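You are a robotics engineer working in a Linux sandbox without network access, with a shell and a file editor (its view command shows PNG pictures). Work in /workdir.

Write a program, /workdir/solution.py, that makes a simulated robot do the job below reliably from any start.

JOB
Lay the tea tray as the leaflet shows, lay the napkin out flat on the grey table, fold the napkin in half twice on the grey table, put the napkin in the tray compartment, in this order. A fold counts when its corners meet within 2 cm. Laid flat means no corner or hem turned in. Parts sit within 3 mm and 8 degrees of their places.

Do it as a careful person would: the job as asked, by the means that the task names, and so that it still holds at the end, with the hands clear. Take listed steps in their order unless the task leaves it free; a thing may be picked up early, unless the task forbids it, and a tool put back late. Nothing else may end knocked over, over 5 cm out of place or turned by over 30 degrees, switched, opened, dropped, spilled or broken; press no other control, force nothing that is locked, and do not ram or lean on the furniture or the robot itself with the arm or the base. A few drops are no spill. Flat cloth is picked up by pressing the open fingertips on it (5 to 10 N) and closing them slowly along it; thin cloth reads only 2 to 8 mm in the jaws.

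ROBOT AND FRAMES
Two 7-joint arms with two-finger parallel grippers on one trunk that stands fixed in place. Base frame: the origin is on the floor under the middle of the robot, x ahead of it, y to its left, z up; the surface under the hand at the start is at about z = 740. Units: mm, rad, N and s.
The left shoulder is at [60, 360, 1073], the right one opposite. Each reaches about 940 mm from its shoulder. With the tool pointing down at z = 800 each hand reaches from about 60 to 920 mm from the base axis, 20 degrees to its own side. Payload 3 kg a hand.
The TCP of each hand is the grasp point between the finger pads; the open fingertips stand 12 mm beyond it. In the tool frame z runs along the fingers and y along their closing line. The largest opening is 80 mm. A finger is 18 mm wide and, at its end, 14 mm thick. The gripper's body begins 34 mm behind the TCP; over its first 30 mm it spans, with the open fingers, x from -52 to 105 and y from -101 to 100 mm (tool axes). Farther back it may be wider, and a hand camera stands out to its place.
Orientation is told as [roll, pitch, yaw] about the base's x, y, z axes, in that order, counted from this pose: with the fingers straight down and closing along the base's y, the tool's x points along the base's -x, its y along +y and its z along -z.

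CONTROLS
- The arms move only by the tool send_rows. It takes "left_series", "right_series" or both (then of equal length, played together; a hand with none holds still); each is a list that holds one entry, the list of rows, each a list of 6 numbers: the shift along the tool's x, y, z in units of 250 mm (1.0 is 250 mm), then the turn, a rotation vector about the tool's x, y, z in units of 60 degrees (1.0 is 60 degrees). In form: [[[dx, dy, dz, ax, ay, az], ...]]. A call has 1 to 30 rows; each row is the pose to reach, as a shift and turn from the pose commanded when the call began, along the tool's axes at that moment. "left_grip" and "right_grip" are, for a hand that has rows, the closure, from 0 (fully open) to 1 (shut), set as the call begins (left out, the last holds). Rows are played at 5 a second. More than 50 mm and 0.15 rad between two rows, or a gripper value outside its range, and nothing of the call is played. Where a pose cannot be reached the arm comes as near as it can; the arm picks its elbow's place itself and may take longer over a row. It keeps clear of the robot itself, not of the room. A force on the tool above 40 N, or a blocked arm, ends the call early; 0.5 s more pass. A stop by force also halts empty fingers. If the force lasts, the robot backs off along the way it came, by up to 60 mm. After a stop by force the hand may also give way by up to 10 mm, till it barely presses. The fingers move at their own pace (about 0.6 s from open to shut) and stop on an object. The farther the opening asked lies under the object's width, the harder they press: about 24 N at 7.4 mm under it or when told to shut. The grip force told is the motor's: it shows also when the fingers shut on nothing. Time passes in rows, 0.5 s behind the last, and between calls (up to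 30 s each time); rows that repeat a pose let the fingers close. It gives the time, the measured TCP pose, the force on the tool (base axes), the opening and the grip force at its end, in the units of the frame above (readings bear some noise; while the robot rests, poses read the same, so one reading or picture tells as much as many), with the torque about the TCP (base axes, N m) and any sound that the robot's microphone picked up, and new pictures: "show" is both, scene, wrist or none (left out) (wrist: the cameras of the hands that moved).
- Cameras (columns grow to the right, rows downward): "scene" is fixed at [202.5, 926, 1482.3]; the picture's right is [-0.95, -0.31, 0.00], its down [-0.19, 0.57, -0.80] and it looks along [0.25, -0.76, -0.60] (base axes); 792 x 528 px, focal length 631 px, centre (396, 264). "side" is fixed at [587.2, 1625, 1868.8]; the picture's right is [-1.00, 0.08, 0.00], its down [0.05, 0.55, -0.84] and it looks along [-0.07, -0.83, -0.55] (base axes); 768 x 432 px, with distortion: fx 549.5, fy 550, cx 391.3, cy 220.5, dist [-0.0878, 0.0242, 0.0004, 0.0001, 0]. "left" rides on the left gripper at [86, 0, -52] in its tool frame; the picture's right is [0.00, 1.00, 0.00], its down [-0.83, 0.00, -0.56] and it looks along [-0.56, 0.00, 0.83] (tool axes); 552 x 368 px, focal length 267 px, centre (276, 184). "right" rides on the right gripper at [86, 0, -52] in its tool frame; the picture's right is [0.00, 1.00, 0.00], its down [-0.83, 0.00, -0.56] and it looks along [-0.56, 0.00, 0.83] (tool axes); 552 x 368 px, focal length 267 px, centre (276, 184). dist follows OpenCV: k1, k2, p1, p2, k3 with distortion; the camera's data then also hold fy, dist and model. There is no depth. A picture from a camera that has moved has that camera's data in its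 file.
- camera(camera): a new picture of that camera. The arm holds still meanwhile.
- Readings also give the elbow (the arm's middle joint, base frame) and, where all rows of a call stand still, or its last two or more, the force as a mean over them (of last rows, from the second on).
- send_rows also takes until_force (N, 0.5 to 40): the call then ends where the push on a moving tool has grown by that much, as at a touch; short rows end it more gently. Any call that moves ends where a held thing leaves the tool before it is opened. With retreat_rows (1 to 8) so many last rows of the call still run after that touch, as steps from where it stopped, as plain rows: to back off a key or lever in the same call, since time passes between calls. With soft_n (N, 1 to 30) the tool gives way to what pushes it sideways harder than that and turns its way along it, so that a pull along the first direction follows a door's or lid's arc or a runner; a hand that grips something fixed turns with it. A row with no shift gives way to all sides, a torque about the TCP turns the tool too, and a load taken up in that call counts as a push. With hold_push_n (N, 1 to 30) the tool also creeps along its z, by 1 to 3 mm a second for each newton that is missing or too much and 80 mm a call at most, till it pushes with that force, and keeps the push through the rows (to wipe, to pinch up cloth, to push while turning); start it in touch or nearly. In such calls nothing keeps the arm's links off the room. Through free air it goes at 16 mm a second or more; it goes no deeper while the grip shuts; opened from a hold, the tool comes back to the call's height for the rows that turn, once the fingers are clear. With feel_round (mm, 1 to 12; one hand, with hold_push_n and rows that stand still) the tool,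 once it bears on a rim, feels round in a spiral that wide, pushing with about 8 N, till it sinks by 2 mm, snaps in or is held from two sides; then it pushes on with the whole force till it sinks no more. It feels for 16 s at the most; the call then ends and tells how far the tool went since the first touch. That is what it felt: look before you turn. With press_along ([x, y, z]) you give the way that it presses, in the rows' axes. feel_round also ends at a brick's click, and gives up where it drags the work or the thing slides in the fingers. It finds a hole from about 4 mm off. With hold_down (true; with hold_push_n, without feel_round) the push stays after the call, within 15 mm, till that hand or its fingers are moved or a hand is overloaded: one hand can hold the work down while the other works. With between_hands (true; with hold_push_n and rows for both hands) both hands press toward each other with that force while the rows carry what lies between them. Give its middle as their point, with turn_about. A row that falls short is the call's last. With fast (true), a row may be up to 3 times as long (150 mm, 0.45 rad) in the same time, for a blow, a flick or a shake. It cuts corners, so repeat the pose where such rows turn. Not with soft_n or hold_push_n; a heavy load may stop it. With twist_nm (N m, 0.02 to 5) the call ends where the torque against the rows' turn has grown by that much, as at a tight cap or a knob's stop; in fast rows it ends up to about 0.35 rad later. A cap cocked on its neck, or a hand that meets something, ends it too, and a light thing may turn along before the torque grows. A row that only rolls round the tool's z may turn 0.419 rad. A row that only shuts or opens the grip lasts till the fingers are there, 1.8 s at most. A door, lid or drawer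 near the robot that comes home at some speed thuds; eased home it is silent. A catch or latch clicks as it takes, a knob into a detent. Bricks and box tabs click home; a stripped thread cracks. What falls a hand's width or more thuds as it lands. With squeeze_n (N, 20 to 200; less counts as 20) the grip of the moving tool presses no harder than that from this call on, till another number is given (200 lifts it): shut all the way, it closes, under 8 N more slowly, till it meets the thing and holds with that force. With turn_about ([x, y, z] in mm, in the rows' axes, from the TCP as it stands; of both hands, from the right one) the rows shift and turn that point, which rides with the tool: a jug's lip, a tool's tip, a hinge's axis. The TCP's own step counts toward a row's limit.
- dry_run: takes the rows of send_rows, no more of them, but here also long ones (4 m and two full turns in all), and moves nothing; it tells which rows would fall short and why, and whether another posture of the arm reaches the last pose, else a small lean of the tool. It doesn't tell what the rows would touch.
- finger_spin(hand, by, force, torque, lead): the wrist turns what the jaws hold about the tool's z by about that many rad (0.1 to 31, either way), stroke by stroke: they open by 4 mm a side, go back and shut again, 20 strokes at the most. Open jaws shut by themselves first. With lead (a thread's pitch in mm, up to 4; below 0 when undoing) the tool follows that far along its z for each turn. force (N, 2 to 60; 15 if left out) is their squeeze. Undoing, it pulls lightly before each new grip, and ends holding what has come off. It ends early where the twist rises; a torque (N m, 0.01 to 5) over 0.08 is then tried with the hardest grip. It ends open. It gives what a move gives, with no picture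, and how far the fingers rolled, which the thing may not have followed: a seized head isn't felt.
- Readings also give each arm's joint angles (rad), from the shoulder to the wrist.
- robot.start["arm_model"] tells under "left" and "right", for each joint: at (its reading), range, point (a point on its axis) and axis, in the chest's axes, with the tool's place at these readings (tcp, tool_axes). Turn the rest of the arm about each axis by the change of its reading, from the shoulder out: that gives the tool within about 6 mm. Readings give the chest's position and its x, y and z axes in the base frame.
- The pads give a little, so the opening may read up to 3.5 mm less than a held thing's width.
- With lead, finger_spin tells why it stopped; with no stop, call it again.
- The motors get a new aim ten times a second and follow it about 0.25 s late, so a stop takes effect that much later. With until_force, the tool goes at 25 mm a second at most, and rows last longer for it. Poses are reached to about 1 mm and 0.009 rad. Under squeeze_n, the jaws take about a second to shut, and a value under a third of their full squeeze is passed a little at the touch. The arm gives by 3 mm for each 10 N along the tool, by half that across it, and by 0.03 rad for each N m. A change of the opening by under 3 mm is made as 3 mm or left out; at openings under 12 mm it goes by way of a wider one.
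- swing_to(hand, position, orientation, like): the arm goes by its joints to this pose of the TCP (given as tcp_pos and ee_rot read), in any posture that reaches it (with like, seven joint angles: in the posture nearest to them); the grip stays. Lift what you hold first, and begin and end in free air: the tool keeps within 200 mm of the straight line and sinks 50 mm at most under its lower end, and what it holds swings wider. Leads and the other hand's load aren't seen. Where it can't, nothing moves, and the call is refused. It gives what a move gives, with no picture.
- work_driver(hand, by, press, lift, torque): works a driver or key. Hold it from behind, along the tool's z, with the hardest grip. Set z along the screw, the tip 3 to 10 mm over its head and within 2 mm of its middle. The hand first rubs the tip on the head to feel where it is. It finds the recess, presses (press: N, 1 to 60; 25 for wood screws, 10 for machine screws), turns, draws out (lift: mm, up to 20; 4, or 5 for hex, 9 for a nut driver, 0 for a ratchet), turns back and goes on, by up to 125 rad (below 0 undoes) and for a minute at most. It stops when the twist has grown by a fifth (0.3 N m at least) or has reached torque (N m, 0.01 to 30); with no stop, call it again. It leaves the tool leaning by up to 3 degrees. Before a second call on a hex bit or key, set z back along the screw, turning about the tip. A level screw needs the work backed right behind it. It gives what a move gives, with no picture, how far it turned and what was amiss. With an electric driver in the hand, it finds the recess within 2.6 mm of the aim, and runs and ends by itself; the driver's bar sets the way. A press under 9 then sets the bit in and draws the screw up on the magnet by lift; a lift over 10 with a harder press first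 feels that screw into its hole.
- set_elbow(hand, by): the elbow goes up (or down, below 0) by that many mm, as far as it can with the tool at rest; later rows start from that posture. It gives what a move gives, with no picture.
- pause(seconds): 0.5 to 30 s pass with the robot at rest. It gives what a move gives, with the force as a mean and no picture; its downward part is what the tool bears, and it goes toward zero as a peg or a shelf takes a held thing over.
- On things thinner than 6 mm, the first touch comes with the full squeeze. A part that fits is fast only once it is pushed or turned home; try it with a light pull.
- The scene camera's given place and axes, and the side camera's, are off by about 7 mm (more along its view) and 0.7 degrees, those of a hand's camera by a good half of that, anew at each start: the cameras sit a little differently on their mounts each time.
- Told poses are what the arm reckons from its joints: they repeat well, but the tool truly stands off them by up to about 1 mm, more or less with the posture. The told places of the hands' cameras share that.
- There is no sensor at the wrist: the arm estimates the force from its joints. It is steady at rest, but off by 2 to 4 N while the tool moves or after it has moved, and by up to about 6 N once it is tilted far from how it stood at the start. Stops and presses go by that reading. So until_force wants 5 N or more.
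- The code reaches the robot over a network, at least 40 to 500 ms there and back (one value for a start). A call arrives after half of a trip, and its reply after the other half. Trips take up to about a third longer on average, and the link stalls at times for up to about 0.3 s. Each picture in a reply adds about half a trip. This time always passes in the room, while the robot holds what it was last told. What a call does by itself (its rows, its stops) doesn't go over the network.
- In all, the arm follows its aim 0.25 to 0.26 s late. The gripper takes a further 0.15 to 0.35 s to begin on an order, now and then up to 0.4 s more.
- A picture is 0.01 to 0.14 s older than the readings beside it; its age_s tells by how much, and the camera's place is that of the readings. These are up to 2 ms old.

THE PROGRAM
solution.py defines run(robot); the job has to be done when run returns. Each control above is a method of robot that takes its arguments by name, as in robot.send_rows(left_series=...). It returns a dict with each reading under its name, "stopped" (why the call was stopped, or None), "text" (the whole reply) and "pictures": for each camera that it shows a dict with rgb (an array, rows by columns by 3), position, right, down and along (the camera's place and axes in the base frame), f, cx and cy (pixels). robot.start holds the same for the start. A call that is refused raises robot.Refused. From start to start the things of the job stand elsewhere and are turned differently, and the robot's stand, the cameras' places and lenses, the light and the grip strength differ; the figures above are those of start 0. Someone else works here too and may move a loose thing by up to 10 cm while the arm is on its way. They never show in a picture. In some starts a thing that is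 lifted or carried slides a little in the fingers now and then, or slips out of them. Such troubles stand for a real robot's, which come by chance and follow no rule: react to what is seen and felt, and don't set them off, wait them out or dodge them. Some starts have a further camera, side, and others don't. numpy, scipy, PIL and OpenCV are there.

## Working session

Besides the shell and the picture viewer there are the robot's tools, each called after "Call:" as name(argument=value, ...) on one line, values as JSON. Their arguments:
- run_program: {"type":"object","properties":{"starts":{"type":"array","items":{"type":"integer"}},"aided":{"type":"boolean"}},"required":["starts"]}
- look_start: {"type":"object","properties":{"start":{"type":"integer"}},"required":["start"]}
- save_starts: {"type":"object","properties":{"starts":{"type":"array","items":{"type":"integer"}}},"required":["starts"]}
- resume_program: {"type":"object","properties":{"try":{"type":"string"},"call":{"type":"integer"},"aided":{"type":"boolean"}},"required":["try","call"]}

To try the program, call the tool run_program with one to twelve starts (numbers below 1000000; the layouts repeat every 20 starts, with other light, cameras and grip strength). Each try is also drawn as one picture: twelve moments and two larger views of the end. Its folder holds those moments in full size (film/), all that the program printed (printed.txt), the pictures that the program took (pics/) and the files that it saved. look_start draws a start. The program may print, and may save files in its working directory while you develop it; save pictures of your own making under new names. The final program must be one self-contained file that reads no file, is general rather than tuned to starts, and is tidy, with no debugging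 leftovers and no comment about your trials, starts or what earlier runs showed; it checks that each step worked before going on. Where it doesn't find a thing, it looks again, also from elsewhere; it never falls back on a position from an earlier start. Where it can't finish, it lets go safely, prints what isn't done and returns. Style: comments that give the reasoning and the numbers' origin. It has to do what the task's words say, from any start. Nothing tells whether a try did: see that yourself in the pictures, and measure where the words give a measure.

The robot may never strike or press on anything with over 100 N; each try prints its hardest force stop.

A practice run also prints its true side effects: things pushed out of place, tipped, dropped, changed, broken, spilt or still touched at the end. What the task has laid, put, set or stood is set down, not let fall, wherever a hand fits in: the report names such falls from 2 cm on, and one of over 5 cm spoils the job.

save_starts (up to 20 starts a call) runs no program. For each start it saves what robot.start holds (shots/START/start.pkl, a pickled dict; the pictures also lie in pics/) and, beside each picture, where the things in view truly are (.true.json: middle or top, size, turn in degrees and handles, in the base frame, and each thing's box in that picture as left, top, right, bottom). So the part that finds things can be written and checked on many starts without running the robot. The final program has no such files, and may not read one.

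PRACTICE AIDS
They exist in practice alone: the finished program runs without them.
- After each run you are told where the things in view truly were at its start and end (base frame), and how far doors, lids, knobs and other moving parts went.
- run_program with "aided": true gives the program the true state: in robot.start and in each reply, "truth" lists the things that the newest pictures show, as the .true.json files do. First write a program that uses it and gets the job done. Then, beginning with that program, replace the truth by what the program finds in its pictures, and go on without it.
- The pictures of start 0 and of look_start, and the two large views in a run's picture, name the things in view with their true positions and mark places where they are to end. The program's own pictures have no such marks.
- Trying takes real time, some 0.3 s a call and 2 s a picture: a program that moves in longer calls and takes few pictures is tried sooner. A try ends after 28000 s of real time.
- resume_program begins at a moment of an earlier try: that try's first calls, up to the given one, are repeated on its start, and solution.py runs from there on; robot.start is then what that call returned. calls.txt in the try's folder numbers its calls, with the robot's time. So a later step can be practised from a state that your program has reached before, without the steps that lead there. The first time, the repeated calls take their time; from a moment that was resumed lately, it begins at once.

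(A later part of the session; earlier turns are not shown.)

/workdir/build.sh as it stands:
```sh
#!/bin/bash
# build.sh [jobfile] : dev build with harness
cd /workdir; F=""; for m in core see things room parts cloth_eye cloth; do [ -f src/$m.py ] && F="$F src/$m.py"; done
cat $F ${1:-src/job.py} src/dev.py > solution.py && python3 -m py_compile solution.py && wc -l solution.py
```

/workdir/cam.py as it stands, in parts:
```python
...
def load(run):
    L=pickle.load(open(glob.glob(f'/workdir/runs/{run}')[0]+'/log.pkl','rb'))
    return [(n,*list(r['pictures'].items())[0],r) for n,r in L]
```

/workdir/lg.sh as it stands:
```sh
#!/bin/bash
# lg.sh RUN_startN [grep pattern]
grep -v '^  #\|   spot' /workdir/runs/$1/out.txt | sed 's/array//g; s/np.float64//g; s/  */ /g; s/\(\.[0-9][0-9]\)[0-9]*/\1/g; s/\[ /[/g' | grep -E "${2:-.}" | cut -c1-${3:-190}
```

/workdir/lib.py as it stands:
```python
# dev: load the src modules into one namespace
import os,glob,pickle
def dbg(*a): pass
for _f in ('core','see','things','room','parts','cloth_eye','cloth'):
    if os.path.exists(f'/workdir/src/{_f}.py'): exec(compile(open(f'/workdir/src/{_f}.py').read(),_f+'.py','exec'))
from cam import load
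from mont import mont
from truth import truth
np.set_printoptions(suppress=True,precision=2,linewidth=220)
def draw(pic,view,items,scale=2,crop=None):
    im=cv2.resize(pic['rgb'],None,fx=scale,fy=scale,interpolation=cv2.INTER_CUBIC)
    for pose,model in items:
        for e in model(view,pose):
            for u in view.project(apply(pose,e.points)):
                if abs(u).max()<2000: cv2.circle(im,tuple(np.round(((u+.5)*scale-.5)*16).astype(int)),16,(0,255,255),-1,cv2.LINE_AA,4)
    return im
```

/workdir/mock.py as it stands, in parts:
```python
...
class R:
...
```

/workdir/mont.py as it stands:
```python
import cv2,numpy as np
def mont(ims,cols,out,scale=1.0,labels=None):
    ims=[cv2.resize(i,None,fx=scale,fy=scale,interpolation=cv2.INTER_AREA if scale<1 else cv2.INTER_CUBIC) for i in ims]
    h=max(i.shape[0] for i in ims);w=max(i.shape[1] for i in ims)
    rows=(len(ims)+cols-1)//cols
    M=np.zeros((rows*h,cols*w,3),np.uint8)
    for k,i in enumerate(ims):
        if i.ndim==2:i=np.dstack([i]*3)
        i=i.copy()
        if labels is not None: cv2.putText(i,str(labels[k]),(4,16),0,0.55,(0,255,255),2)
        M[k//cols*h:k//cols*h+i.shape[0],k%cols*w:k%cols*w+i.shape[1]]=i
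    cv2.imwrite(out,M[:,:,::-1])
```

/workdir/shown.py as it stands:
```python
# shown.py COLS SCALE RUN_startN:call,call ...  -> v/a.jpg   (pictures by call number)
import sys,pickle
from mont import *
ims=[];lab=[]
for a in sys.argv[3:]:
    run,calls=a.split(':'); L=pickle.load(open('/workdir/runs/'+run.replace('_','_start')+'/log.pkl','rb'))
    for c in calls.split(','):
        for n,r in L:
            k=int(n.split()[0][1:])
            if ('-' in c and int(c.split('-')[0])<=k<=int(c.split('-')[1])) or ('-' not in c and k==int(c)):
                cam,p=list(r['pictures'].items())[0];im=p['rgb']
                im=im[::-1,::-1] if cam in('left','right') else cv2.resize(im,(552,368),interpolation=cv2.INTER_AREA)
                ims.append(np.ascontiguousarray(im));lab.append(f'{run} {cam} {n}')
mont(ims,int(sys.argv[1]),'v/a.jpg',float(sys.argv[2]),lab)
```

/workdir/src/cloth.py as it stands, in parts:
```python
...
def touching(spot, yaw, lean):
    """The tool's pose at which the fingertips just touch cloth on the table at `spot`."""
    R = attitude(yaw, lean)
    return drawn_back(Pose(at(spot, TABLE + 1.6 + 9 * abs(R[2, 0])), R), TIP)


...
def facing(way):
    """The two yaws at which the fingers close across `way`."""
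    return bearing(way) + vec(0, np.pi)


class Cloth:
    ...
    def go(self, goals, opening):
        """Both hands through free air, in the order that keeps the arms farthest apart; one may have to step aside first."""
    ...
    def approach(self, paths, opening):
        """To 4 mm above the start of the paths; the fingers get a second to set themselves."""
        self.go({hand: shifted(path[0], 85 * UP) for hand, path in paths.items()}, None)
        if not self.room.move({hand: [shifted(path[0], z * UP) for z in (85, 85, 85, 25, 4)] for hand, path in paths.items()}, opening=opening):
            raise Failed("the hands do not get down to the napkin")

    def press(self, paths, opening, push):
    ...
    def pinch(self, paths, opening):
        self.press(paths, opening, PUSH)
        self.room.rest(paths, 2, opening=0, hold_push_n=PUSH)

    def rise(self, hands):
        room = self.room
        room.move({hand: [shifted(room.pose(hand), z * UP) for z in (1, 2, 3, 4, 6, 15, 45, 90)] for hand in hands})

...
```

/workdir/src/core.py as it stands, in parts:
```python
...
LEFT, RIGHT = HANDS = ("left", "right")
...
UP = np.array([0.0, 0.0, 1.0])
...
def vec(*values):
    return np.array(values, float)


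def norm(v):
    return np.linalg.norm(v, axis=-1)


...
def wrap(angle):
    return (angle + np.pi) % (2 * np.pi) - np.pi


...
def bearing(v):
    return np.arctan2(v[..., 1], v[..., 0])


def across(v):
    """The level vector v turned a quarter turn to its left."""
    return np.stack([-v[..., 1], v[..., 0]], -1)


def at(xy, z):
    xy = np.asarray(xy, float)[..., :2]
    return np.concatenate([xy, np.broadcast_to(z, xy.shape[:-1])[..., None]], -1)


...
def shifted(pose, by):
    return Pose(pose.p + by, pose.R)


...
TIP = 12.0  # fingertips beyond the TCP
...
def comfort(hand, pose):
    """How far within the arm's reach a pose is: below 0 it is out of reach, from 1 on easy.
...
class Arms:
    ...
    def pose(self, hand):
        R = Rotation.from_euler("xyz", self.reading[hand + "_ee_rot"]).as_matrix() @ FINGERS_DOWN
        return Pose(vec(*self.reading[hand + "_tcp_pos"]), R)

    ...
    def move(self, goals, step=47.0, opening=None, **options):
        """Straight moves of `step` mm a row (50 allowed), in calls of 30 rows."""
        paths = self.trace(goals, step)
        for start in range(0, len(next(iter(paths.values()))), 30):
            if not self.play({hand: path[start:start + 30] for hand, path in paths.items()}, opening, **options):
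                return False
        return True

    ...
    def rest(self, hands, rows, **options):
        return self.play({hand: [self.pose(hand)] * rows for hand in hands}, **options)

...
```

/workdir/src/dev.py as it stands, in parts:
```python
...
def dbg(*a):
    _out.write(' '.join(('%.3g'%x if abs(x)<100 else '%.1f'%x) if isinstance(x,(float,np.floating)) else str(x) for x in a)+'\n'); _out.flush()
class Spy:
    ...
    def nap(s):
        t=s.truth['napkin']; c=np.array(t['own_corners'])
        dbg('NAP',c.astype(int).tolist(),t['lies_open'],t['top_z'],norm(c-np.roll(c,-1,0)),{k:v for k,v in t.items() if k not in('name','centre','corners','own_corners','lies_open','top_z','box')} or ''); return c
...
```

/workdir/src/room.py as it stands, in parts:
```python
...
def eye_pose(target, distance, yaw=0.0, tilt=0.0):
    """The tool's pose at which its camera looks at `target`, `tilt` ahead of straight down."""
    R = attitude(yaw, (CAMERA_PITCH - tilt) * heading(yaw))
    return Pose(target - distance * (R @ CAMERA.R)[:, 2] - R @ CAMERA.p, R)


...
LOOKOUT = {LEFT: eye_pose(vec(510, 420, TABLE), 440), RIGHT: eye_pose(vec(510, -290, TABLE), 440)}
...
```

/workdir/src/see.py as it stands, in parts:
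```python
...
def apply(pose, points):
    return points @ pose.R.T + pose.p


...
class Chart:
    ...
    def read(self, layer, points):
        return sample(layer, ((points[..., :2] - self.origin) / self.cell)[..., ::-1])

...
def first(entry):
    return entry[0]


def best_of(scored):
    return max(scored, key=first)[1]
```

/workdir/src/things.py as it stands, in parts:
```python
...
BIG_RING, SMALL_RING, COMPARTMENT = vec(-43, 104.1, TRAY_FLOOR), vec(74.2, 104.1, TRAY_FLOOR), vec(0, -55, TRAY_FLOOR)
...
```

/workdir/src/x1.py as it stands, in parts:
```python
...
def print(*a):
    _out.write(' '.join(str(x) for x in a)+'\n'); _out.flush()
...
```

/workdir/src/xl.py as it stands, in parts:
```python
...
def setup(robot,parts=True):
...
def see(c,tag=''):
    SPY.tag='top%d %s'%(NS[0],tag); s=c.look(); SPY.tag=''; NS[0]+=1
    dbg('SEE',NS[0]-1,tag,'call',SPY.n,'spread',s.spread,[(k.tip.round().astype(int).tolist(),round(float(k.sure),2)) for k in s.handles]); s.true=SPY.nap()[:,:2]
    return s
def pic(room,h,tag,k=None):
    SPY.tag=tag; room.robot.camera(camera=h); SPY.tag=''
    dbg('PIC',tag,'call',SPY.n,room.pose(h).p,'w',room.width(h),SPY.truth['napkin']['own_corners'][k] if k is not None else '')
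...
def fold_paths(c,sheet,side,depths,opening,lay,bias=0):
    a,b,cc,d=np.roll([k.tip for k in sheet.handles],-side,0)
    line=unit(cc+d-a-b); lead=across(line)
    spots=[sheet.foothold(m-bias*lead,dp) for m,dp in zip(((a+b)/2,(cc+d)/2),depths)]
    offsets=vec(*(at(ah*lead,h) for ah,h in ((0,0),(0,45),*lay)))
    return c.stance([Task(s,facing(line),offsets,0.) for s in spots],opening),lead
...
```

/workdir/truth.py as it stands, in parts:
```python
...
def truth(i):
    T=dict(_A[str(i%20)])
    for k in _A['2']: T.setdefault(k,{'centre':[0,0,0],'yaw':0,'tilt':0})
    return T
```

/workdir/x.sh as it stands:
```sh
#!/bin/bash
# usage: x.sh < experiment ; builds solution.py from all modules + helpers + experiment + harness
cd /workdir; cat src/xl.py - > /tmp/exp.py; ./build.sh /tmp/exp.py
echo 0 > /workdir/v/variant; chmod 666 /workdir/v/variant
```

```bash
cd /workdir; for r in 039 040; do ./lg.sh ${r}_start4 "NAP|TQ" 100; done; grep -E "hold_push" runs/040_start4/out.txt | sed 's/send_rows {[^}]*}//'| cut -c1-200; python3 shown.py 5 0.55 039_4:12-32 040_4:12-32
```

```text
NAP [[351, 63, 741], [358, 72, 741], [681, 31, 741], [673, 30, 741]] 0.5 755.0 [11.4 325.6 8.1 323.7
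NAP [[387, 49, 741], [381, 67, 741], [665, 43, 741], [652, 40, 741]] 0.43 763.0 [19. 285. 13.3 265.2
TQ [0.27, 0.12, -0.01] [0.23, -0.22, -0.15]
NAP [[363, 51, 741], [359, 67, 741], [682, 36, 741], [672, 35, 741]] 0.49 754.0 [16.5 324.5 10. 309.
TQ [0.22, 0.13, 0.1] [0.15, -0.07, -0.15]
NAP [[387, 46, 741], [386, 58, 741], [663, 44, 741], [654, 43, 741]] 0.42 768.0 [12. 277.4 9.1 267. 
TQ [0.2, 0.1, 0.13] [0.14, -0.18, 0.0]
NAP [[358, 54, 741], [358, 65, 741], [681, 35, 741], [673, 35, 742]] 0.49 756.0 [11. 324.4 8.1 315.6
TQ [0.02, 0.08, -0.05] [0.33, -0.23, -0.17]
NAP [[386, 45, 741], [386, 56, 741], [653, 36, 741], [647, 37, 742]] 0.42 768.0 [11. 267.7 6.2 261.1
TQ [-0.03, 0.12, 0.12] [0.37, -0.3, -0.09]
NAP [[351, 63, 741], [358, 72, 741], [681, 31, 741], [673, 30, 741]] 0.5 755.0 [11.4 325.6 8.1 323.7
NAP [[381, 58, 741], [388, 64, 741], [657, 32, 741], [644, 31, 741]] 0.41 769.0 [9.2 270.9 13. 264.4
TQ [-0.07, 0.13, 0.06] [0.25, -0.39, 0.07]
NAP [[358, 58, 741], [365, 65, 741], [684, 27, 741], [672, 27, 741]] 0.5 751.0 [9.9 321.3 12. 315.5]
TQ [0.09, -0.02, 0.14] [0.25, -0.17, -0.06]
NAP [[380, 57, 741], [389, 62, 741], [667, 35, 741], [645, 30, 741]] 0.43 770.0 [10.3 279.3 22.6 266
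TQ [0.12, -0.04, 0.05] [0.28, -0.34, 0.06]
NAP [[361, 55, 741], [370, 60, 741], [691, 33, 741], [673, 28, 741]] 0.49 753.0 [10.3 322.1 18.7 313
TQ [-0.11, 0.07, -0.03] [0.14, -0.14, -0.08]
NAP [[382, 55, 741], [396, 56, 741], [664, 34, 741], [644, 29, 741]] 0.43 770.0 [14. 268.9 20.6 263.
TQ [-0.09, -0.07, 0.07] [0.41, -0.02, -0.03]
  #15   L[534.7,190.0,756.6][0.0,-0.5,-1.67] w63.7 F[-2.49,0.78,15.44] R[518.7,64.3,754.3][-0.0,-0.0,1.47] w64.1 F[-1.88,-2.13,12.8] t235.9   rt44 
  #16   L[534.4,188.7,756.4][0.0,-0.5,-1.68] w2.5 F[-1.58,-1.56,18.45] R[518.7,65.3,754.4][0.0,-0.0,1.48] w2.9 F[-1.06,0.2,15.81] t242.0   rt68 
  #18   L[535.3,189.2,756.6][0.0,-0.5,-1.68] w63.0 F[0.25,0.25,17.09] R[519.6,64.8,754.4][-0.0,0.0,1.48] w63.4 F[-0.8,-1.77,14.98] t245.3   rt79 
  #20   L[534.9,189.1,756.6][0.0,-0.5,-1.68] w7.6 F[0.37,-2.11,18.04] R[518.4,65.5,754.3][0.0,-0.01,1.48] w3.2 F[-3.14,-0.8,15.09] t251.8   rt101 
  #22   L[535.1,189.1,756.6][0.0,-0.5,-1.67] w63.4 F[2.83,-1.6,17.3] R[519.7,64.8,754.3][-0.0,0.0,1.48] w62.6 F[-0.23,-2.67,15.03] t255.4   rt112 
  #24   L[534.9,189.0,756.6][0.0,-0.5,-1.68] w7.9 F[-0.2,-0.44,17.34] R[519.3,65.3,754.3][-0.0,-0.01,1.48] w2.5 F[-1.64,1.13,15.18] t261.9   rt142 
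```

View /workdir/v/a.jpg

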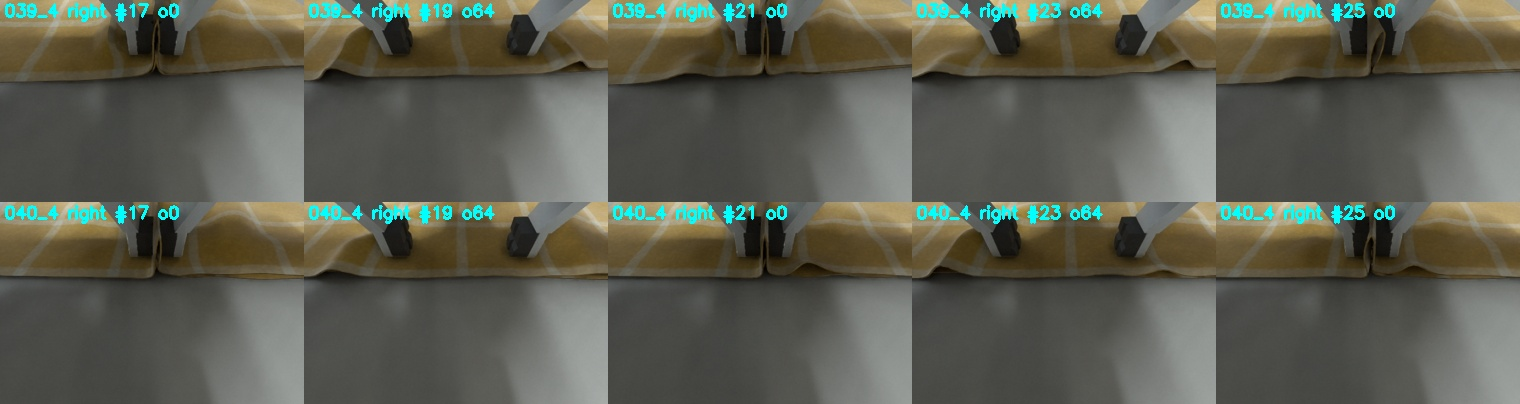

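```bash
cd /workdir; cat > /tmp/f1.py <<'E'
import re,sys,numpy as np
np.set_printoptions(precision=1,suppress=True)
for s in sys.argv[2:]:
    L=open(f'/workdir/runs/{sys.argv[1]}_start{s}/out.txt').read().split('\n')
    e=[i for i,l in enumerate(L) if 'fold1' in l][0]; b=max(i for i in range(e) if L[i].startswith('SEE'))
    N=[np.array(eval(re.search(r'\[\[.*\]\]',l).group()))[:,:2] for l in L[b:e+2] if l.startswith('NAP')]
    g=[l for l in L[b:e] if "_grip': 1.0" in l][-1]
    P=np.array(sorted(eval(x)[:2] for x in re.findall(r'[LR](\[.*?\])',g))); rot=re.findall(r'\](\[.*?\]) w([\d.]+)',g)
    c=N[0]; u=(P[1]-P[0])/np.linalg.norm(P[1]-P[0]); v=np.array([-u[1],u[0]])
    print(s,'diag02-13 %.0f'%(np.linalg.norm(c[0]-c[2])-np.linalg.norm(c[1]-c[3])),'sides',np.linalg.norm(c-np.roll(c,-1,0),axis=1),'off mid',np.array([(P[0]-(c[0]+c[1])/2)@v,(P[1]-(c[2]+c[3])/2)@v]),rot)
    for n in N[1:]: print('    1-0',np.array([u,v])@(n[1]-n[0]),'2-3',np.array([u,v])@(n[2]-n[3]))
E
python3 /tmp/f1.py 033 2 4 14 17 18; python3 tops.py 033 14,18 "" 0.42 8
```

```text
2 diag02-13 21 sides [318.  314.  320.5 321.1] off mid [ 1.9 -0.1] [('[0.0,-0.01,-0.03]', '1.9'), ('[0.0,-0.5,-0.02]', '1.9')]
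    1-0 [13.8  9.4] 2-3 [9.  1.2]
    1-0 [12.8  8.3] 2-3 [8.9 2.2]
    1-0 [12.8  9.3] 2-3 [8.9 3.2]
4 diag02-13 14 sides [313.6 313.9 319.9 319.5] off mid [ 1.4 -0. ] [('[-0.0,-0.01,-0.09]', '1.8'), ('[0.0,-0.49,-0.08]', '1.8')]
    1-0 [ 7.  11.7] 2-3 [7.9 1.7]
    1-0 [7.1 9.7] 2-3 [8.  0.7]
    1-0 [6.1 9.6] 2-3 [7.9 1.7]
14 diag02-13 -22 sides [324.4 318.3 309.9 314.2] off mid [-0.2 -1.1] [('[-0.0,-0.01,0.07]', '2.2'), ('[0.01,-0.5,0.06]', '1.8')]
    1-0 [-5.5  8.4] 2-3 [-11.6   6.8]
    1-0 [-4.5  8.3] 2-3 [-7.7  5.5]
    1-0 [-5.5  7.4] 2-3 [-7.7  5.5]
17 diag02-13 7 sides [315.3 322.8 321.4 323.4] off mid [-1.6  0.2] [('[-0.01,-0.5,0.06]', '1.8'), ('[0.0,-0.01,0.05]', '1.8')]
    1-0 [6.4 5.6] 2-3 [5.4 5.7]
    1-0 [7.5 6.5] 2-3 [4.3 4.7]
    1-0 [6.5 6.6] 2-3 [4.3 4.7]
18 diag02-13 -6 sides [320.  314.  308.2 321.1] off mid [ 4.8 -1.3] [('[-0.0,-0.01,-0.01]', '5.3'), ('[0.01,-0.5,-0.02]', '6.8')]
    1-0 [ 12.  309.2] 2-3 [  5.9 244.1]
    1-0 [ 94.5 270.2] 2-3 [-13.5  41.8]
    1-0 [ 95.5 270.3] 2-3 [-13.5  39.8]
```

View /workdir/v/a.jpg

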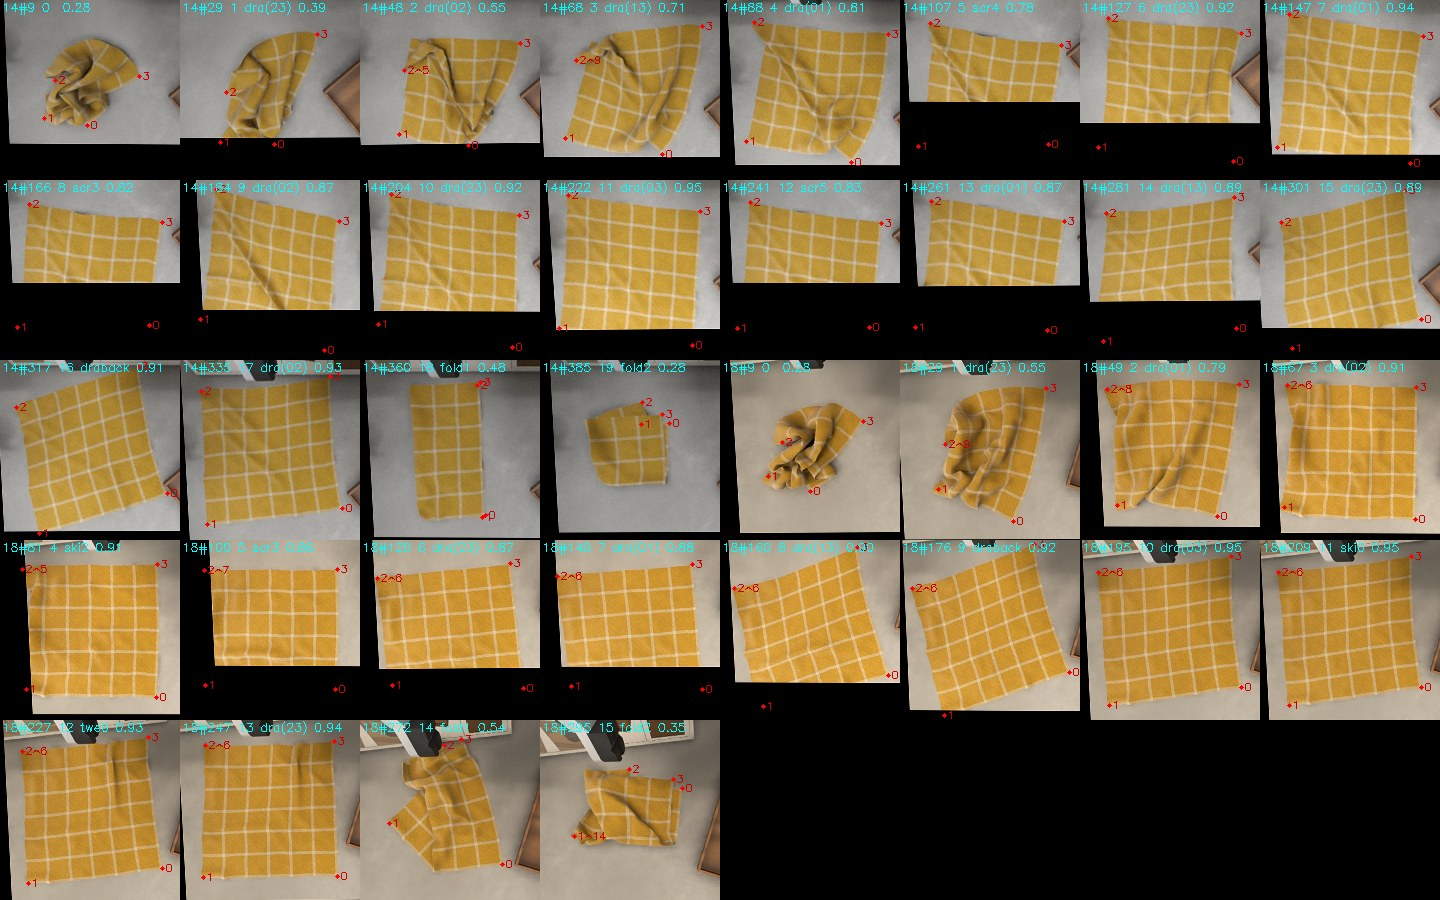

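```bash
cd /workdir; sed -n '/^SEE 13/,/^SEE 14/p' runs/033_start18/out.txt | sed -n '9,26p' | cut -c1-260; grep -l "left the tool" runs/*/out.txt | tr '\n' ' '; echo; ls -d runs/02[45]* | tr '\n' ' '; cat runs/033_start18/printed.txt | head; ls runs/033_start18
```

```text
  #253 send_rows {'right_grip': 0.44999999999999996, 'left_grip': 0.44999999999999996}  L[684.9,66.2,757.6][-0.0,-0.0,-0.01] w44.1 F[0.1,-0.8,0.3] R[388.0,69.8,760.7][-0.0,-0.5,-0.01] w44.1 F[-0.3,-0.8,0.1] t440.5   rt579 
  #254 send_rows   L[684.6,65.8,753.7][-0.0,-0.0,-0.01] w44.1 F[0.7,0.1,3.6] R[389.0,68.8,756.3][0.0,-0.5,-0.01] w44.1 F[-0.8,-1.2,3.1] t441.9   rt581 
  #255 send_rows {'hold_push_n': 8.0}  L[684.8,65.6,753.6][-0.0,-0.01,-0.0] w44.1 F[0.48,-0.01,6.58] R[389.1,69.0,756.3][0.0,-0.5,-0.01] w44.1 F[-1.38,-1.85,7.22] t443.2   rt583 
  #256 send_rows {'right_grip': 1.0, 'left_grip': 1.0, 'hold_push_n': 8.0}  L[684.9,65.9,753.6][-0.0,-0.01,-0.01] w5.3 F[-0.89,0.08,7.8] R[389.6,69.7,756.0][0.01,-0.5,-0.02] w6.8 F[-0.13,-0.2,8.9] t449.1   rt595 
  #257 send_rows   L[683.1,65.3,816.5][0.0,-0.0,-0.01] w2.1 F[0.1,-1.0,-1.3] R[389.2,68.5,820.1][0.0,-0.5,-0.01] w0.0 F[0.7,0.9,0.4] t450.3 stopped in row 4 (right hand): the held thing left the tool; the commanded pose is now the measured one  rt598 
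  #258 camera {'camera': 'left'}    rt599 
PIC laid call 258 [683.1  65.3 816.5] w 2.1 
NAP [[385, -83, 741], [401, 226, 741], [718, 170, 747], [709, -74, 741]] 0.85 816.0 [309.4 322.  244.2 324.1] 
None 385.0
  #259 send_rows   L[685.3,143.7,756.7][0.0,-0.0,-0.01] w2.1 F[0.3,-1.6,0.5] R[389.1,145.9,760.4][0.0,-0.5,-0.01] w0.0 F[0.5,-0.2,0.3] t457.3   rt618 
  #260 camera {'camera': 'left'}    rt619 
PIC laid call 260 [685.3 143.7 756.7] w 2.1 
NAP [[463, -86, 741], [561, 183, 741], [744, 55, 744], [757, 13, 741]] 0.54 785.0 [286.3 223.3  44.1 310.2] 
None 463.0
  #261 send_rows {'right_grip': 0.5, 'left_grip': 0.5}  L[685.3,143.7,756.6][0.0,-0.0,-0.01] w40.1 F[0.32,-1.68,0.18] R[389.2,146.0,760.5][0.0,-0.5,-0.01] w40.1 F[0.52,-0.11,0.31] t459.1   rt622 
  #262 send_rows   L[685.9,144.8,845.7][0.0,0.0,-0.01] w40.1 F[0.1,0.0,0.3] R[389.5,146.6,849.7][0.0,-0.5,-0.01] w40.1 F[1.0,0.1,-0.8] t462.1   rt627 
  #263 send_rows {'left_grip': 0.0}  L[685.9,144.2,890.2][0.0,-0.0,-0.01] w80.0 F[1.8,-0.1,-0.3] t463.5   rt629 
  #264 swing_to {'hand': 'left', 'like': [np.float64(-0.12135614608841286), 0.3, 0.0, 2.0, 0.0, 0.8, np.float64(-0.12135614608841275)]}  L[552.3,420.5,1088.1][0.0,0.59,0.0] w80.0 F[1.3,-1.7,-0.6] t465.7   rt630 
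runs/024_start13/out.txt runs/024_start16/out.txt runs/025_start12/out.txt runs/025_start16/out.txt runs/025_start2/out.txt runs/025_start4/out.txt runs/033_start18/out.txt runs/035_start4/out.txt 
runs/024_start11 runs/024_start13 runs/024_start16 runs/024_start2 runs/024_start4 runs/024_start7 runs/025_start11 runs/025_start12 runs/025_start16 runs/025_start2 runs/025_start4 runs/025_start7 calls.txt
film
film.png
log.pkl
out.txt
pics
printed.txt
solution.py
```

```bash
cd /workdir; python3 shown.py 4 0.68 033_18:256-262 033_17:150-157
```

```text
(no output)
```

View /workdir/v/a.jpg

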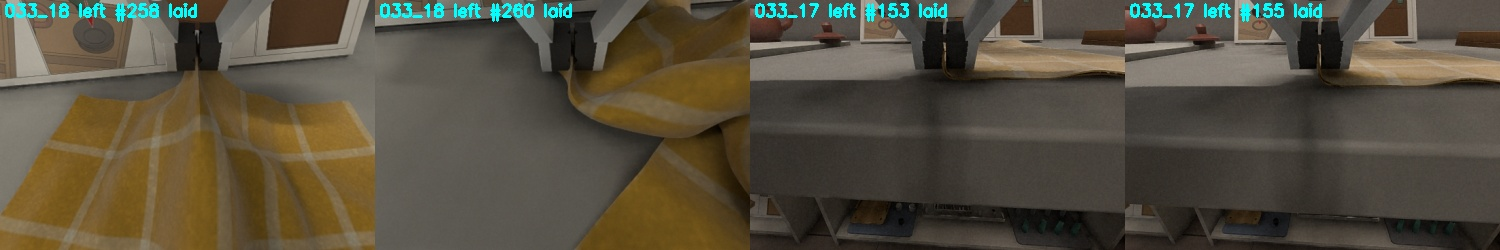

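```bash
cd /workdir
cat >> src/xl.py <<'E'
def corners_rel(lead):
    c=np.array(SPY.truth['napkin']['own_corners']); d=c[:,:2]-c[:,:2].mean(0)
    dbg('REL back',(-d@lead).round().astype(int).tolist(),'side',(d@across(lead)).round().astype(int).tolist(),'z',c[:,2].astype(int).tolist(),'max %.0f'%norm(c[:,None]-c).max(),'top',SPY.truth['napkin']['top_z'])
def stow_x(c,spine,lead,press):
    room=c.room; tx=room.tray.R[:2,0]; mid=apply(room.tray,COMPARTMENT); plans=[]
    for way in (tx,-tx):
        twist=wrap(bearing(way)-bearing(lead))
        for yaw in facing(across(lead)):
            a=touching(spine,yaw,vec(0,0)); 
            path=[a,shifted(a,60*UP),shifted(a,175*UP)]+[shifted(touching(mid[:2]+ah*way,yaw+twist,vec(0,0)),(8+h)*UP) for ah,h in ((-140,167),(-60,115),(15,65),(55,4))]
            plans.append((min(comfort(RIGHT,p) for p in path),(path,way)))
    path,way=best_of(plans); paths={RIGHT:path}
    if press: c.pinch(paths,50)
    else: c.approach(paths,50); room.rest(paths,8,opening=0)
    pic(room,RIGHT,'gripped')
    room.move({RIGHT:path[1:3]},step=20)
    room.go(LEFT,eye_pose(room.pose(RIGHT).p-70*UP,330,yaw=-0.9,tilt=1.0)); pic(room,LEFT,'hang'); pic(room,RIGHT,'hang'); corners_rel(lead)
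    room.go(LEFT,LOOKOUT[LEFT])
    room.move({RIGHT:path[3]},step=25); room.move({RIGHT:path[4:]},step=20); pic(room,RIGHT,'laid'); corners_rel(way)
    room.rest(paths,2,opening=30); c.rise(paths)
    room.go(RIGHT,eye_pose(mid,260),opening=80); pic(room,RIGHT,'stowed'); corners_rel(way)
    room.go(RIGHT,eye_pose(mid,260,tilt=0.9)); pic(room,RIGHT,'stowed')
E
./x.sh <<'E'
def run(robot):
    room,c=setup(robot); s=see(c,'a')
    paths,lead=fold_paths(c,s,2,(22,12),64,((0,160),(-140,160),(-60,115),(20,65),(70,4)),4)
    c.press(paths,64,10)
    for o in (0,64,0,64,0):
        room.rest(paths,2 if o==0 else 5,opening=o,hold_push_n=10)
    room.move({h:p[1:3] for h,p in paths.items()},step=20); pic(room,RIGHT,'hang'); corners_rel(lead)
    room.move({h:p[3:] for h,p in paths.items()},step=20)
    room.rest(paths,2,opening=30); c.rise(paths); s=see(c,'fold2'); corners_rel(lead)
    spine=np.mean([p[-1].p+TIP*p[-1].R[:,2] for p in paths.values()],0)[:2]; dbg('SPINE',spine,lead.tolist(),s.middle)
    spine+=across(lead)*((s.middle-spine)@across(lead))
    room.go(LEFT,LOOKOUT[LEFT]); room.go(RIGHT,eye_pose(at(s.middle,740),260,yaw=1.0,tilt=1.0)); pic(room,RIGHT,'side')
    stow_x(c,spine,lead,False)
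E
python3 mock.py 033_4 100 2>&1 | tail -1
```

```text
1849 solution.py
calls 42 time 3 ok
```

Call:
resume_program(try="033_start4", call=109, aided=true)

```text
start 4: the program ran to its end; ended at 337 s after 58 calls; force stops 0; side effects: none; picture: runs/041_start4/film.png
truly, at the start (base frame, mm): tea tray middle [487.0, -267.0, 752.0], turned -155.0 degrees; clay teapot middle [574.0, 445.0, 779.0], turned -70.0 degrees; tea infuser middle [434.0, 510.0, 773.0], turned -89.0 degrees; teapot lid middle [435.0, 426.0, 763.0], turned -89.0 degrees; cup saucer middle [319.0, 388.0, 756.0], turned 29.0 degrees; tea cup middle [351.0, 514.0, 769.0], turned -89.0 degrees; napkin middle [508.0, 66.0, 761.0], its own corners [[414.0, 42.0, 741.0], [453.0, 141.0, 741.0], [524.0, 125.0, 743.0], [541.0, -47.0, 741.0]], 28% lying open; grey table top [585.0, 58.0, 740.0], turned 90.0 degrees; tray compartment top [464.0, -217.0, 748.0], turned -155.0 degrees; leaflet middle [809.0, 93.0, 873.0], turned -90.0 degrees
truly, at the end (base frame, mm): tea tray middle [487.0, -267.0, 752.0], turned -155.0 degrees; clay teapot middle [574.0, 445.0, 779.0], turned -70.0 degrees; tea infuser middle [434.0, 510.0, 773.0], turned -89.0 degrees; teapot lid middle [435.0, 426.0, 763.0], turned -89.0 degrees; cup saucer middle [319.0, 388.0, 756.0], turned 29.0 degrees; tea cup middle [351.0, 514.0, 769.0], turned -89.0 degrees; napkin middle [471.0, -211.0, 752.0], its own corners [[579.0, -255.0, 749.0], [575.0, -255.0, 750.0], [578.0, -230.0, 750.0], [555.0, -230.0, 753.0]], 26% lying open; grey table top [585.0, 58.0, 740.0], turned 90.0 degrees; tray compartment top [464.0, -217.0, 748.0], turned -155.0 degrees; white parts board middle [449.0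, 469.0, 744.0], turned -89.0 degrees
```

```bash
cd /workdir; ./lg.sh 041_start4 "REL|PIC|SPINE|SEE|rror" 120; python3 - <<'E'
s=open('/workdir/shown.py').read()
s=s.replace("if ('-' in c and","if c[0].isalpha():\n                if not n.split(' ',1)[1].startswith(c): continue\n                c0=True\n            else: c0=False\n            if c0 or ('-' in c and")
open('/workdir/shown.py','w').write(s)
E
python3 shown.py 4 0.68 041_4:side,gripped,hang,laid,stowed
```

```text
SEE 0 a call 7 spread 0.50 [([691, 185], 1.0), ([376, 214], 0.93), ([355, 67], 1.0), ([680, 34], 1.0)]
PIC hang call 22 [520.9 62.4 908.5] w 2.9 
REL back [-8, 2, 2, 4] side [20, 14, -24, -10] z [761, 762, 748, 761] max 47 top 922.0
SEE 1 fold2 call 35 spread 0.27 [([592, 205], 1.0), ([448, 201], 0.0), ([431, 53], -0.0), ([566, 19], 0.31)]
REL back [-12, -11, 17, 5] side [22, 14, -23, -13] z [741, 742, 741, 741] max 54 top 764.0
SPINE [459.9 132.1] [-0.99, 0.10] [518. 116.9]
PIC side call 39 [452.9 15.9 866. ] w 79.9 
PIC gripped call 43 [459.4 124.2 757.8] w 2.2 
PIC hang call 46 [347.6 264. 1023. ] w 79.6 
PIC hang call 47 [458.6 123.7 928.8] w 2.2 
REL back [-22, -17, 14, 25] side [2, 6, 1, -9] z [759, 766, 758, 780] max 53 top 937.0
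PIC laid call 51 [413.2 -239.7 766.3] w 2.2 
REL back [1, -2, 11, -9] side [14, 13, -8, -19] z [749, 750, 750, 754] max 35 top 783.0
PIC stowed call 55 [506.2 -217.5 917.1] w 79.9 
REL back [1, -2, 11, -10] side [14, 13, -9, -18] z [749, 750, 750, 753] max 35 top 782.0
PIC stowed call 58 [358. -217.1 885. ] w 79.9 
```

View /workdir/v/a.jpg

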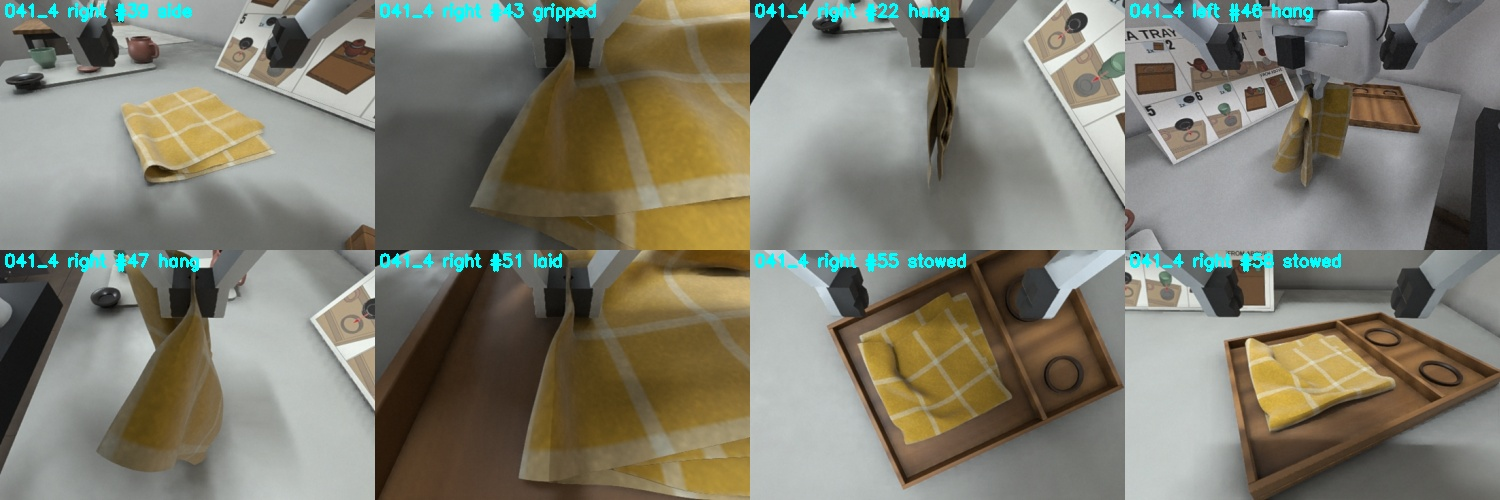

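```bash
cd /workdir
cat > /tmp/e2.py <<'E'
def run(robot):
    room,c=setup(robot); s=see(c,'a')
    paths,lead=fold_paths(c,s,2,(22,12),64,((0,160),(-140,160),(-60,115),(20,65),(70,4)),4)
    c.press(paths,64,18); room.rest(paths,2,opening=0,hold_push_n=18); [pic(room,h,'shut') for h in HANDS]; SPY.nap()
    room.move({h:p[1:3] for h,p in paths.items()},step=20); pic(room,RIGHT,'hang'); corners_rel(lead)
    room.move({h:p[3:] for h,p in paths.items()},step=20)
    room.rest(paths,2,opening=30); c.rise(paths); s=see(c,'fold2'); corners_rel(lead)
E
./x.sh < /tmp/e2.py; python3 mock.py 033_4 100 2>&1 | tail -1
```

```text
1843 solution.py
calls 20 time 4 ok
```

Call:
resume_program(try="033_start4", call=109, aided=true)

```text
start 4: the program ran to its end; ended at 273 s after 33 calls; force stops 0; side effects: none; picture: runs/042_start4/film.png
truly, at the start (base frame, mm): tea tray middle [487.0, -267.0, 752.0], turned -155.0 degrees; clay teapot middle [574.0, 445.0, 779.0], turned -70.0 degrees; tea infuser middle [434.0, 510.0, 773.0], turned -89.0 degrees; teapot lid middle [435.0, 426.0, 763.0], turned -89.0 degrees; cup saucer middle [319.0, 388.0, 756.0], turned 29.0 degrees; tea cup middle [351.0, 514.0, 769.0], turned -89.0 degrees; napkin middle [508.0, 66.0, 761.0], its own corners [[414.0, 42.0, 741.0], [453.0, 141.0, 741.0], [524.0, 125.0, 743.0], [541.0, -47.0, 741.0]], 28% lying open; grey table top [585.0, 58.0, 740.0], turned 90.0 degrees; tray compartment top [464.0, -217.0, 748.0], turned -155.0 degrees; leaflet middle [809.0, 93.0, 873.0], turned -90.0 degrees
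truly, at the end (base frame, mm): tea tray middle [487.0, -267.0, 752.0], turned -155.0 degrees; clay teapot middle [574.0, 445.0, 779.0], turned -70.0 degrees; tea infuser middle [434.0, 510.0, 773.0], turned -89.0 degrees; teapot lid middle [435.0, 426.0, 763.0], turned -89.0 degrees; cup saucer middle [319.0, 388.0, 756.0], turned 29.0 degrees; tea cup middle [351.0, 514.0, 769.0], turned -89.0 degrees; napkin middle [522.0, 117.0, 743.0], its own corners [[596.0, 33.0, 741.0], [599.0, 41.0, 742.0], [590.0, 35.0, 742.0], [579.0, 34.0, 743.0]], 26% lying open; grey table top [585.0, 58.0, 740.0], turned 90.0 degrees; tray compartment top [464.0, -217.0, 748.0], turned -155.0 degrees; leaflet middle [809.0, 93.0, 873.0], turned -90.0 degrees; white parts board middle [449.0, 469.0, 744.0], turned -89.0 degrees
```

Call:
resume_program(try="033_start17", call=167, aided=true)

```text
start 17: the program ran to its end; ended at 379 s after 34 calls; force stops 0; side effects: none; picture: runs/043_start17/film.png
truly, at the start (base frame, mm): tea tray middle [471.0, -337.0, 752.0], turned -73.0 degrees; clay teapot middle [577.0, 449.0, 779.0], turned 123.0 degrees; tea infuser middle [450.0, 445.0, 773.0], turned 44.0 degrees; teapot lid middle [533.0, 282.0, 763.0], turned 82.0 degrees; cup saucer middle [298.0, 273.0, 748.0], turned 162.0 degrees; tea cup middle [340.0, 421.0, 769.0], turned -66.0 degrees; napkin middle [511.0, 36.0, 759.0], its own corners [[425.0, 22.0, 741.0], [467.0, 114.0, 741.0], [571.0, 110.0, 741.0], [547.0, -93.0, 741.0]], 25% lying open; grey table top [585.0, 8.0, 740.0], turned 90.0 degrees; tray compartment top [419.0, -353.0, 748.0], turned -73.0 degrees; leaflet middle [752.0, 77.0, 873.0], turned -86.0 degrees; white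 parts board middle [470.0, 365.0, 744.0], turned -86.0 degrees
truly, at the end (base frame, mm): tea tray middle [471.0, -337.0, 752.0], turned -73.0 degrees; clay teapot middle [577.0, 449.0, 779.0], turned 123.0 degrees; tea infuser middle [450.0, 445.0, 773.0], turned 44.0 degrees; teapot lid middle [533.0, 282.0, 763.0], turned 82.0 degrees; cup saucer middle [298.0, 273.0, 748.0], turned 162.0 degrees; tea cup middle [340.0, 421.0, 769.0], turned -66.0 degrees; napkin middle [444.0, 11.0, 743.0], its own corners [[511.0, -81.0, 741.0], [514.0, -71.0, 741.0], [545.0, -32.0, 741.0], [523.0, -54.0, 742.0]], 28% lying open; grey table top [585.0, 8.0, 740.0], turned 90.0 degrees; tray compartment top [419.0, -353.0, 748.0], turned -73.0 degrees; leaflet middle [752.0, 77.0, 873.0], turned -86.0 degrees; white parts board middle [470.0, 365.0, 744.0], turned -86.0 degrees
```

```bash
cd /workdir; for r in 042_start4 043_start17; do ./lg.sh $r "REL|NAP|SEE|rror" 120; done; python3 shown.py 4 0.68 042_4:shut,hang,31 043_17:shut,hang,31
```

```text
SEE 0 a call 7 spread 0.50 [([690, 186], 1.0), ([376, 214], 0.85), ([355, 66], 1.0), ([681, 33], 0.97)]
NAP [[351, 63, 741], [358, 72, 741], [681, 31, 741], [673, 30, 741]] 0.5 755.0 [11.4 325.6 8.1 323.7] 
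NAP [[380, 59, 741], [385, 67, 741], [660, 33, 741], [645, 31, 741]] 0.42 768.0 [9.4 277.1 15.1 266.5] 
REL back [-15, -2, -1, 18] side [1, -5, -1, 5] z [742, 743, 753, 774] max 46 top 916.0
SEE 1 fold2 call 33 spread 0.26 [([612, 189], 1.0), ([457, 202], 0.0), ([438, 52], -0.0), ([597, 38], 0.81)]
NAP [[596, 33, 741], [599, 41, 742], [590, 35, 742], [579, 34, 743]] 0.26 761.0 [8.6 10.8 11.1 17.1] 
REL back [5, 7, -1, -12] side [2, -6, 1, 3] z [741, 742, 742, 743] max 21 top 761.0
SEE 0 a call 7 spread 0.52 [([612, 97], 1.0), ([287, 79], 1.0), ([295, -76], 1.0), ([620, -55], 1.0)]
NAP [[291, -77, 742], [297, -70, 741], [620, -52, 747], [616, -57, 749]] 0.5 752.0 [9.3 323.6 6.7 325.7] 
NAP [[325, -77, 742], [331, -72, 741], [595, -53, 746], [588, -56, 749]] 0.42 767.0 [7.9 264.7 8.2 263.9] 
REL back [-23, -21, 26, 18] side [22, 12, -29, -6] z [760, 763, 741, 758] max 73 top 918.0
SEE 1 fold2 call 34 spread 0.29 [([508, 106], 0.89), ([365, 84], 0.0), ([367, -69], 0.0), ([543, -32], 0.05)]
NAP [[511, -81, 741], [514, -71, 741], [545, -32, 741], [523, -54, 742]] 0.28 758.0 [10.4 49.8 31.1 29.6] 
REL back [-13, -10, 23, 0] side [21, 11, -26, -6] z [741, 741, 741, 742] max 60 top 758.0
```

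View /workdir/v/a.jpg

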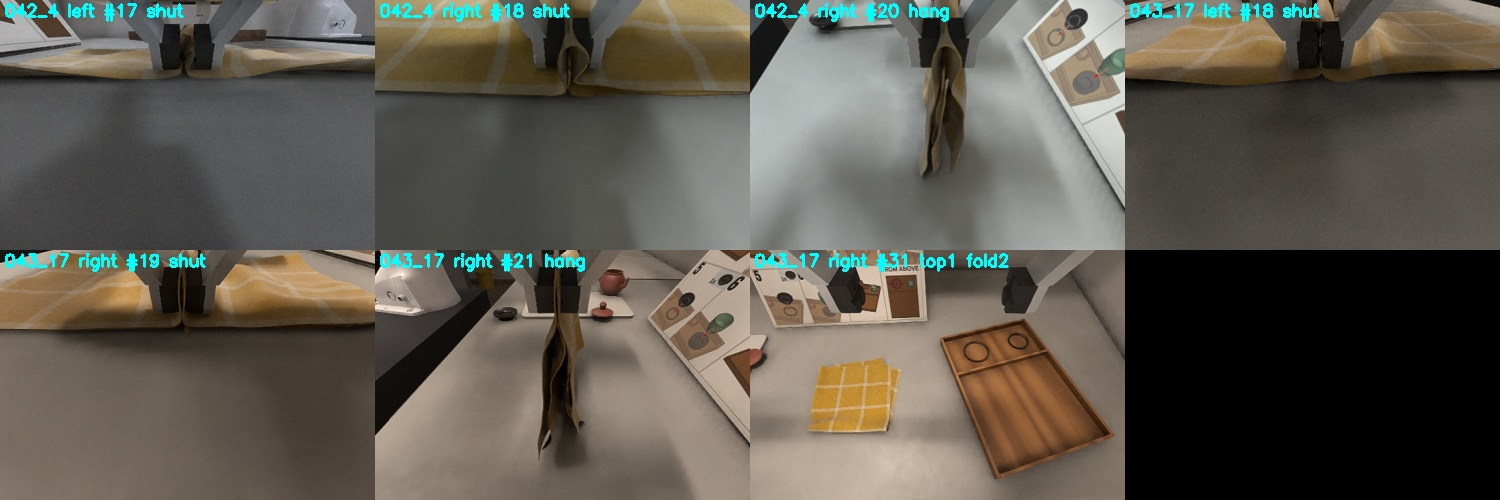

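```bash
cd /workdir; sed -n '/#15/,/#23/p' runs/043_start17/out.txt | grep send_rows | sed 's/send_rows {[^}]*}//'| cut -c1-170; python3 - <<'E'
import pickle,cv2,numpy as np
def get(run,tag,cam):
    return [r['pictures'][cam]['rgb'][::-1,::-1] for n,r in pickle.load(open(f'/workdir/runs/{run}/log.pkl','rb')) if tag in n and cam in r['pictures']]
a=get('043_start17','shut','left')[0][:140,96:456]; b=get('042_start4','shut','left')[0][:140,96:456]
top=cv2.resize(np.hstack([a,b]),None,fx=2,fy=2,interpolation=cv2.INTER_CUBIC)
cv2.imwrite('/workdir/v/b.jpg',top[...,::-1])
E
python3 tops.py 043 "" "" 1.2; python3 - <<'E'
import cv2,numpy as np
a=cv2.imread('/workdir/v/a.jpg');b=cv2.imread('/workdir/v/b.jpg')
a=np.hstack([a,np.zeros((a.shape[0],b.shape[1]-a.shape[1],3),np.uint8)])
cv2.imwrite('/workdir/v/a.jpg',np.vstack([b,a]))
E
```

```text
  #15   L[456.9,80.1,755.2][0.0,-0.25,-1.52] w63.8 F[1.28,3.28,14.88] R[457.1,-51.3,755.8][-0.0,-0.25,1.62] w63.8 F[-0.91,-5.96,14.32] t341.6   rt29 
  #16   L[456.9,80.1,755.3][0.0,-0.25,-1.52] w63.8 F[1.48,2.61,17.62] R[457.3,-51.3,755.8][-0.0,-0.25,1.62] w64.0 F[-2.33,-6.35,17.27] t343.0   rt33 
  #17   L[456.8,79.2,755.4][0.01,-0.25,-1.52] w2.4 F[-0.02,1.6,18.84] R[458.0,-49.5,755.8][-0.0,-0.25,1.62] w2.8 F[-2.69,-1.82,18.31] t349.0   rt58 
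  #20 send_rows   L[455.9,80.9,907.2][-0.01,-0.25,-1.52] w2.4 F[1.7,-0.1,0.0] R[454.6,-51.7,906.3][0.0,-0.25,1.62] w2.8 F[-1.1,-1.2,0.6] t352.5   rt79 
  #22 send_rows   L[386.9,76.9,762.2][0.0,-0.25,-1.52] w2.4 F[2.2,2.0,11.3] R[386.2,-54.0,760.6][0.0,-0.25,1.62] w3.2 F[-1.2,-0.7,3.5] t358.1   rt104 
  #23   L[386.3,77.3,763.8][0.0,-0.25,-1.52] w30.4 F[2.44,0.95,3.77] R[386.1,-54.1,760.1][0.0,-0.25,1.62] w30.0 F[-1.36,-0.71,1.55] t360.9   rt114 
```

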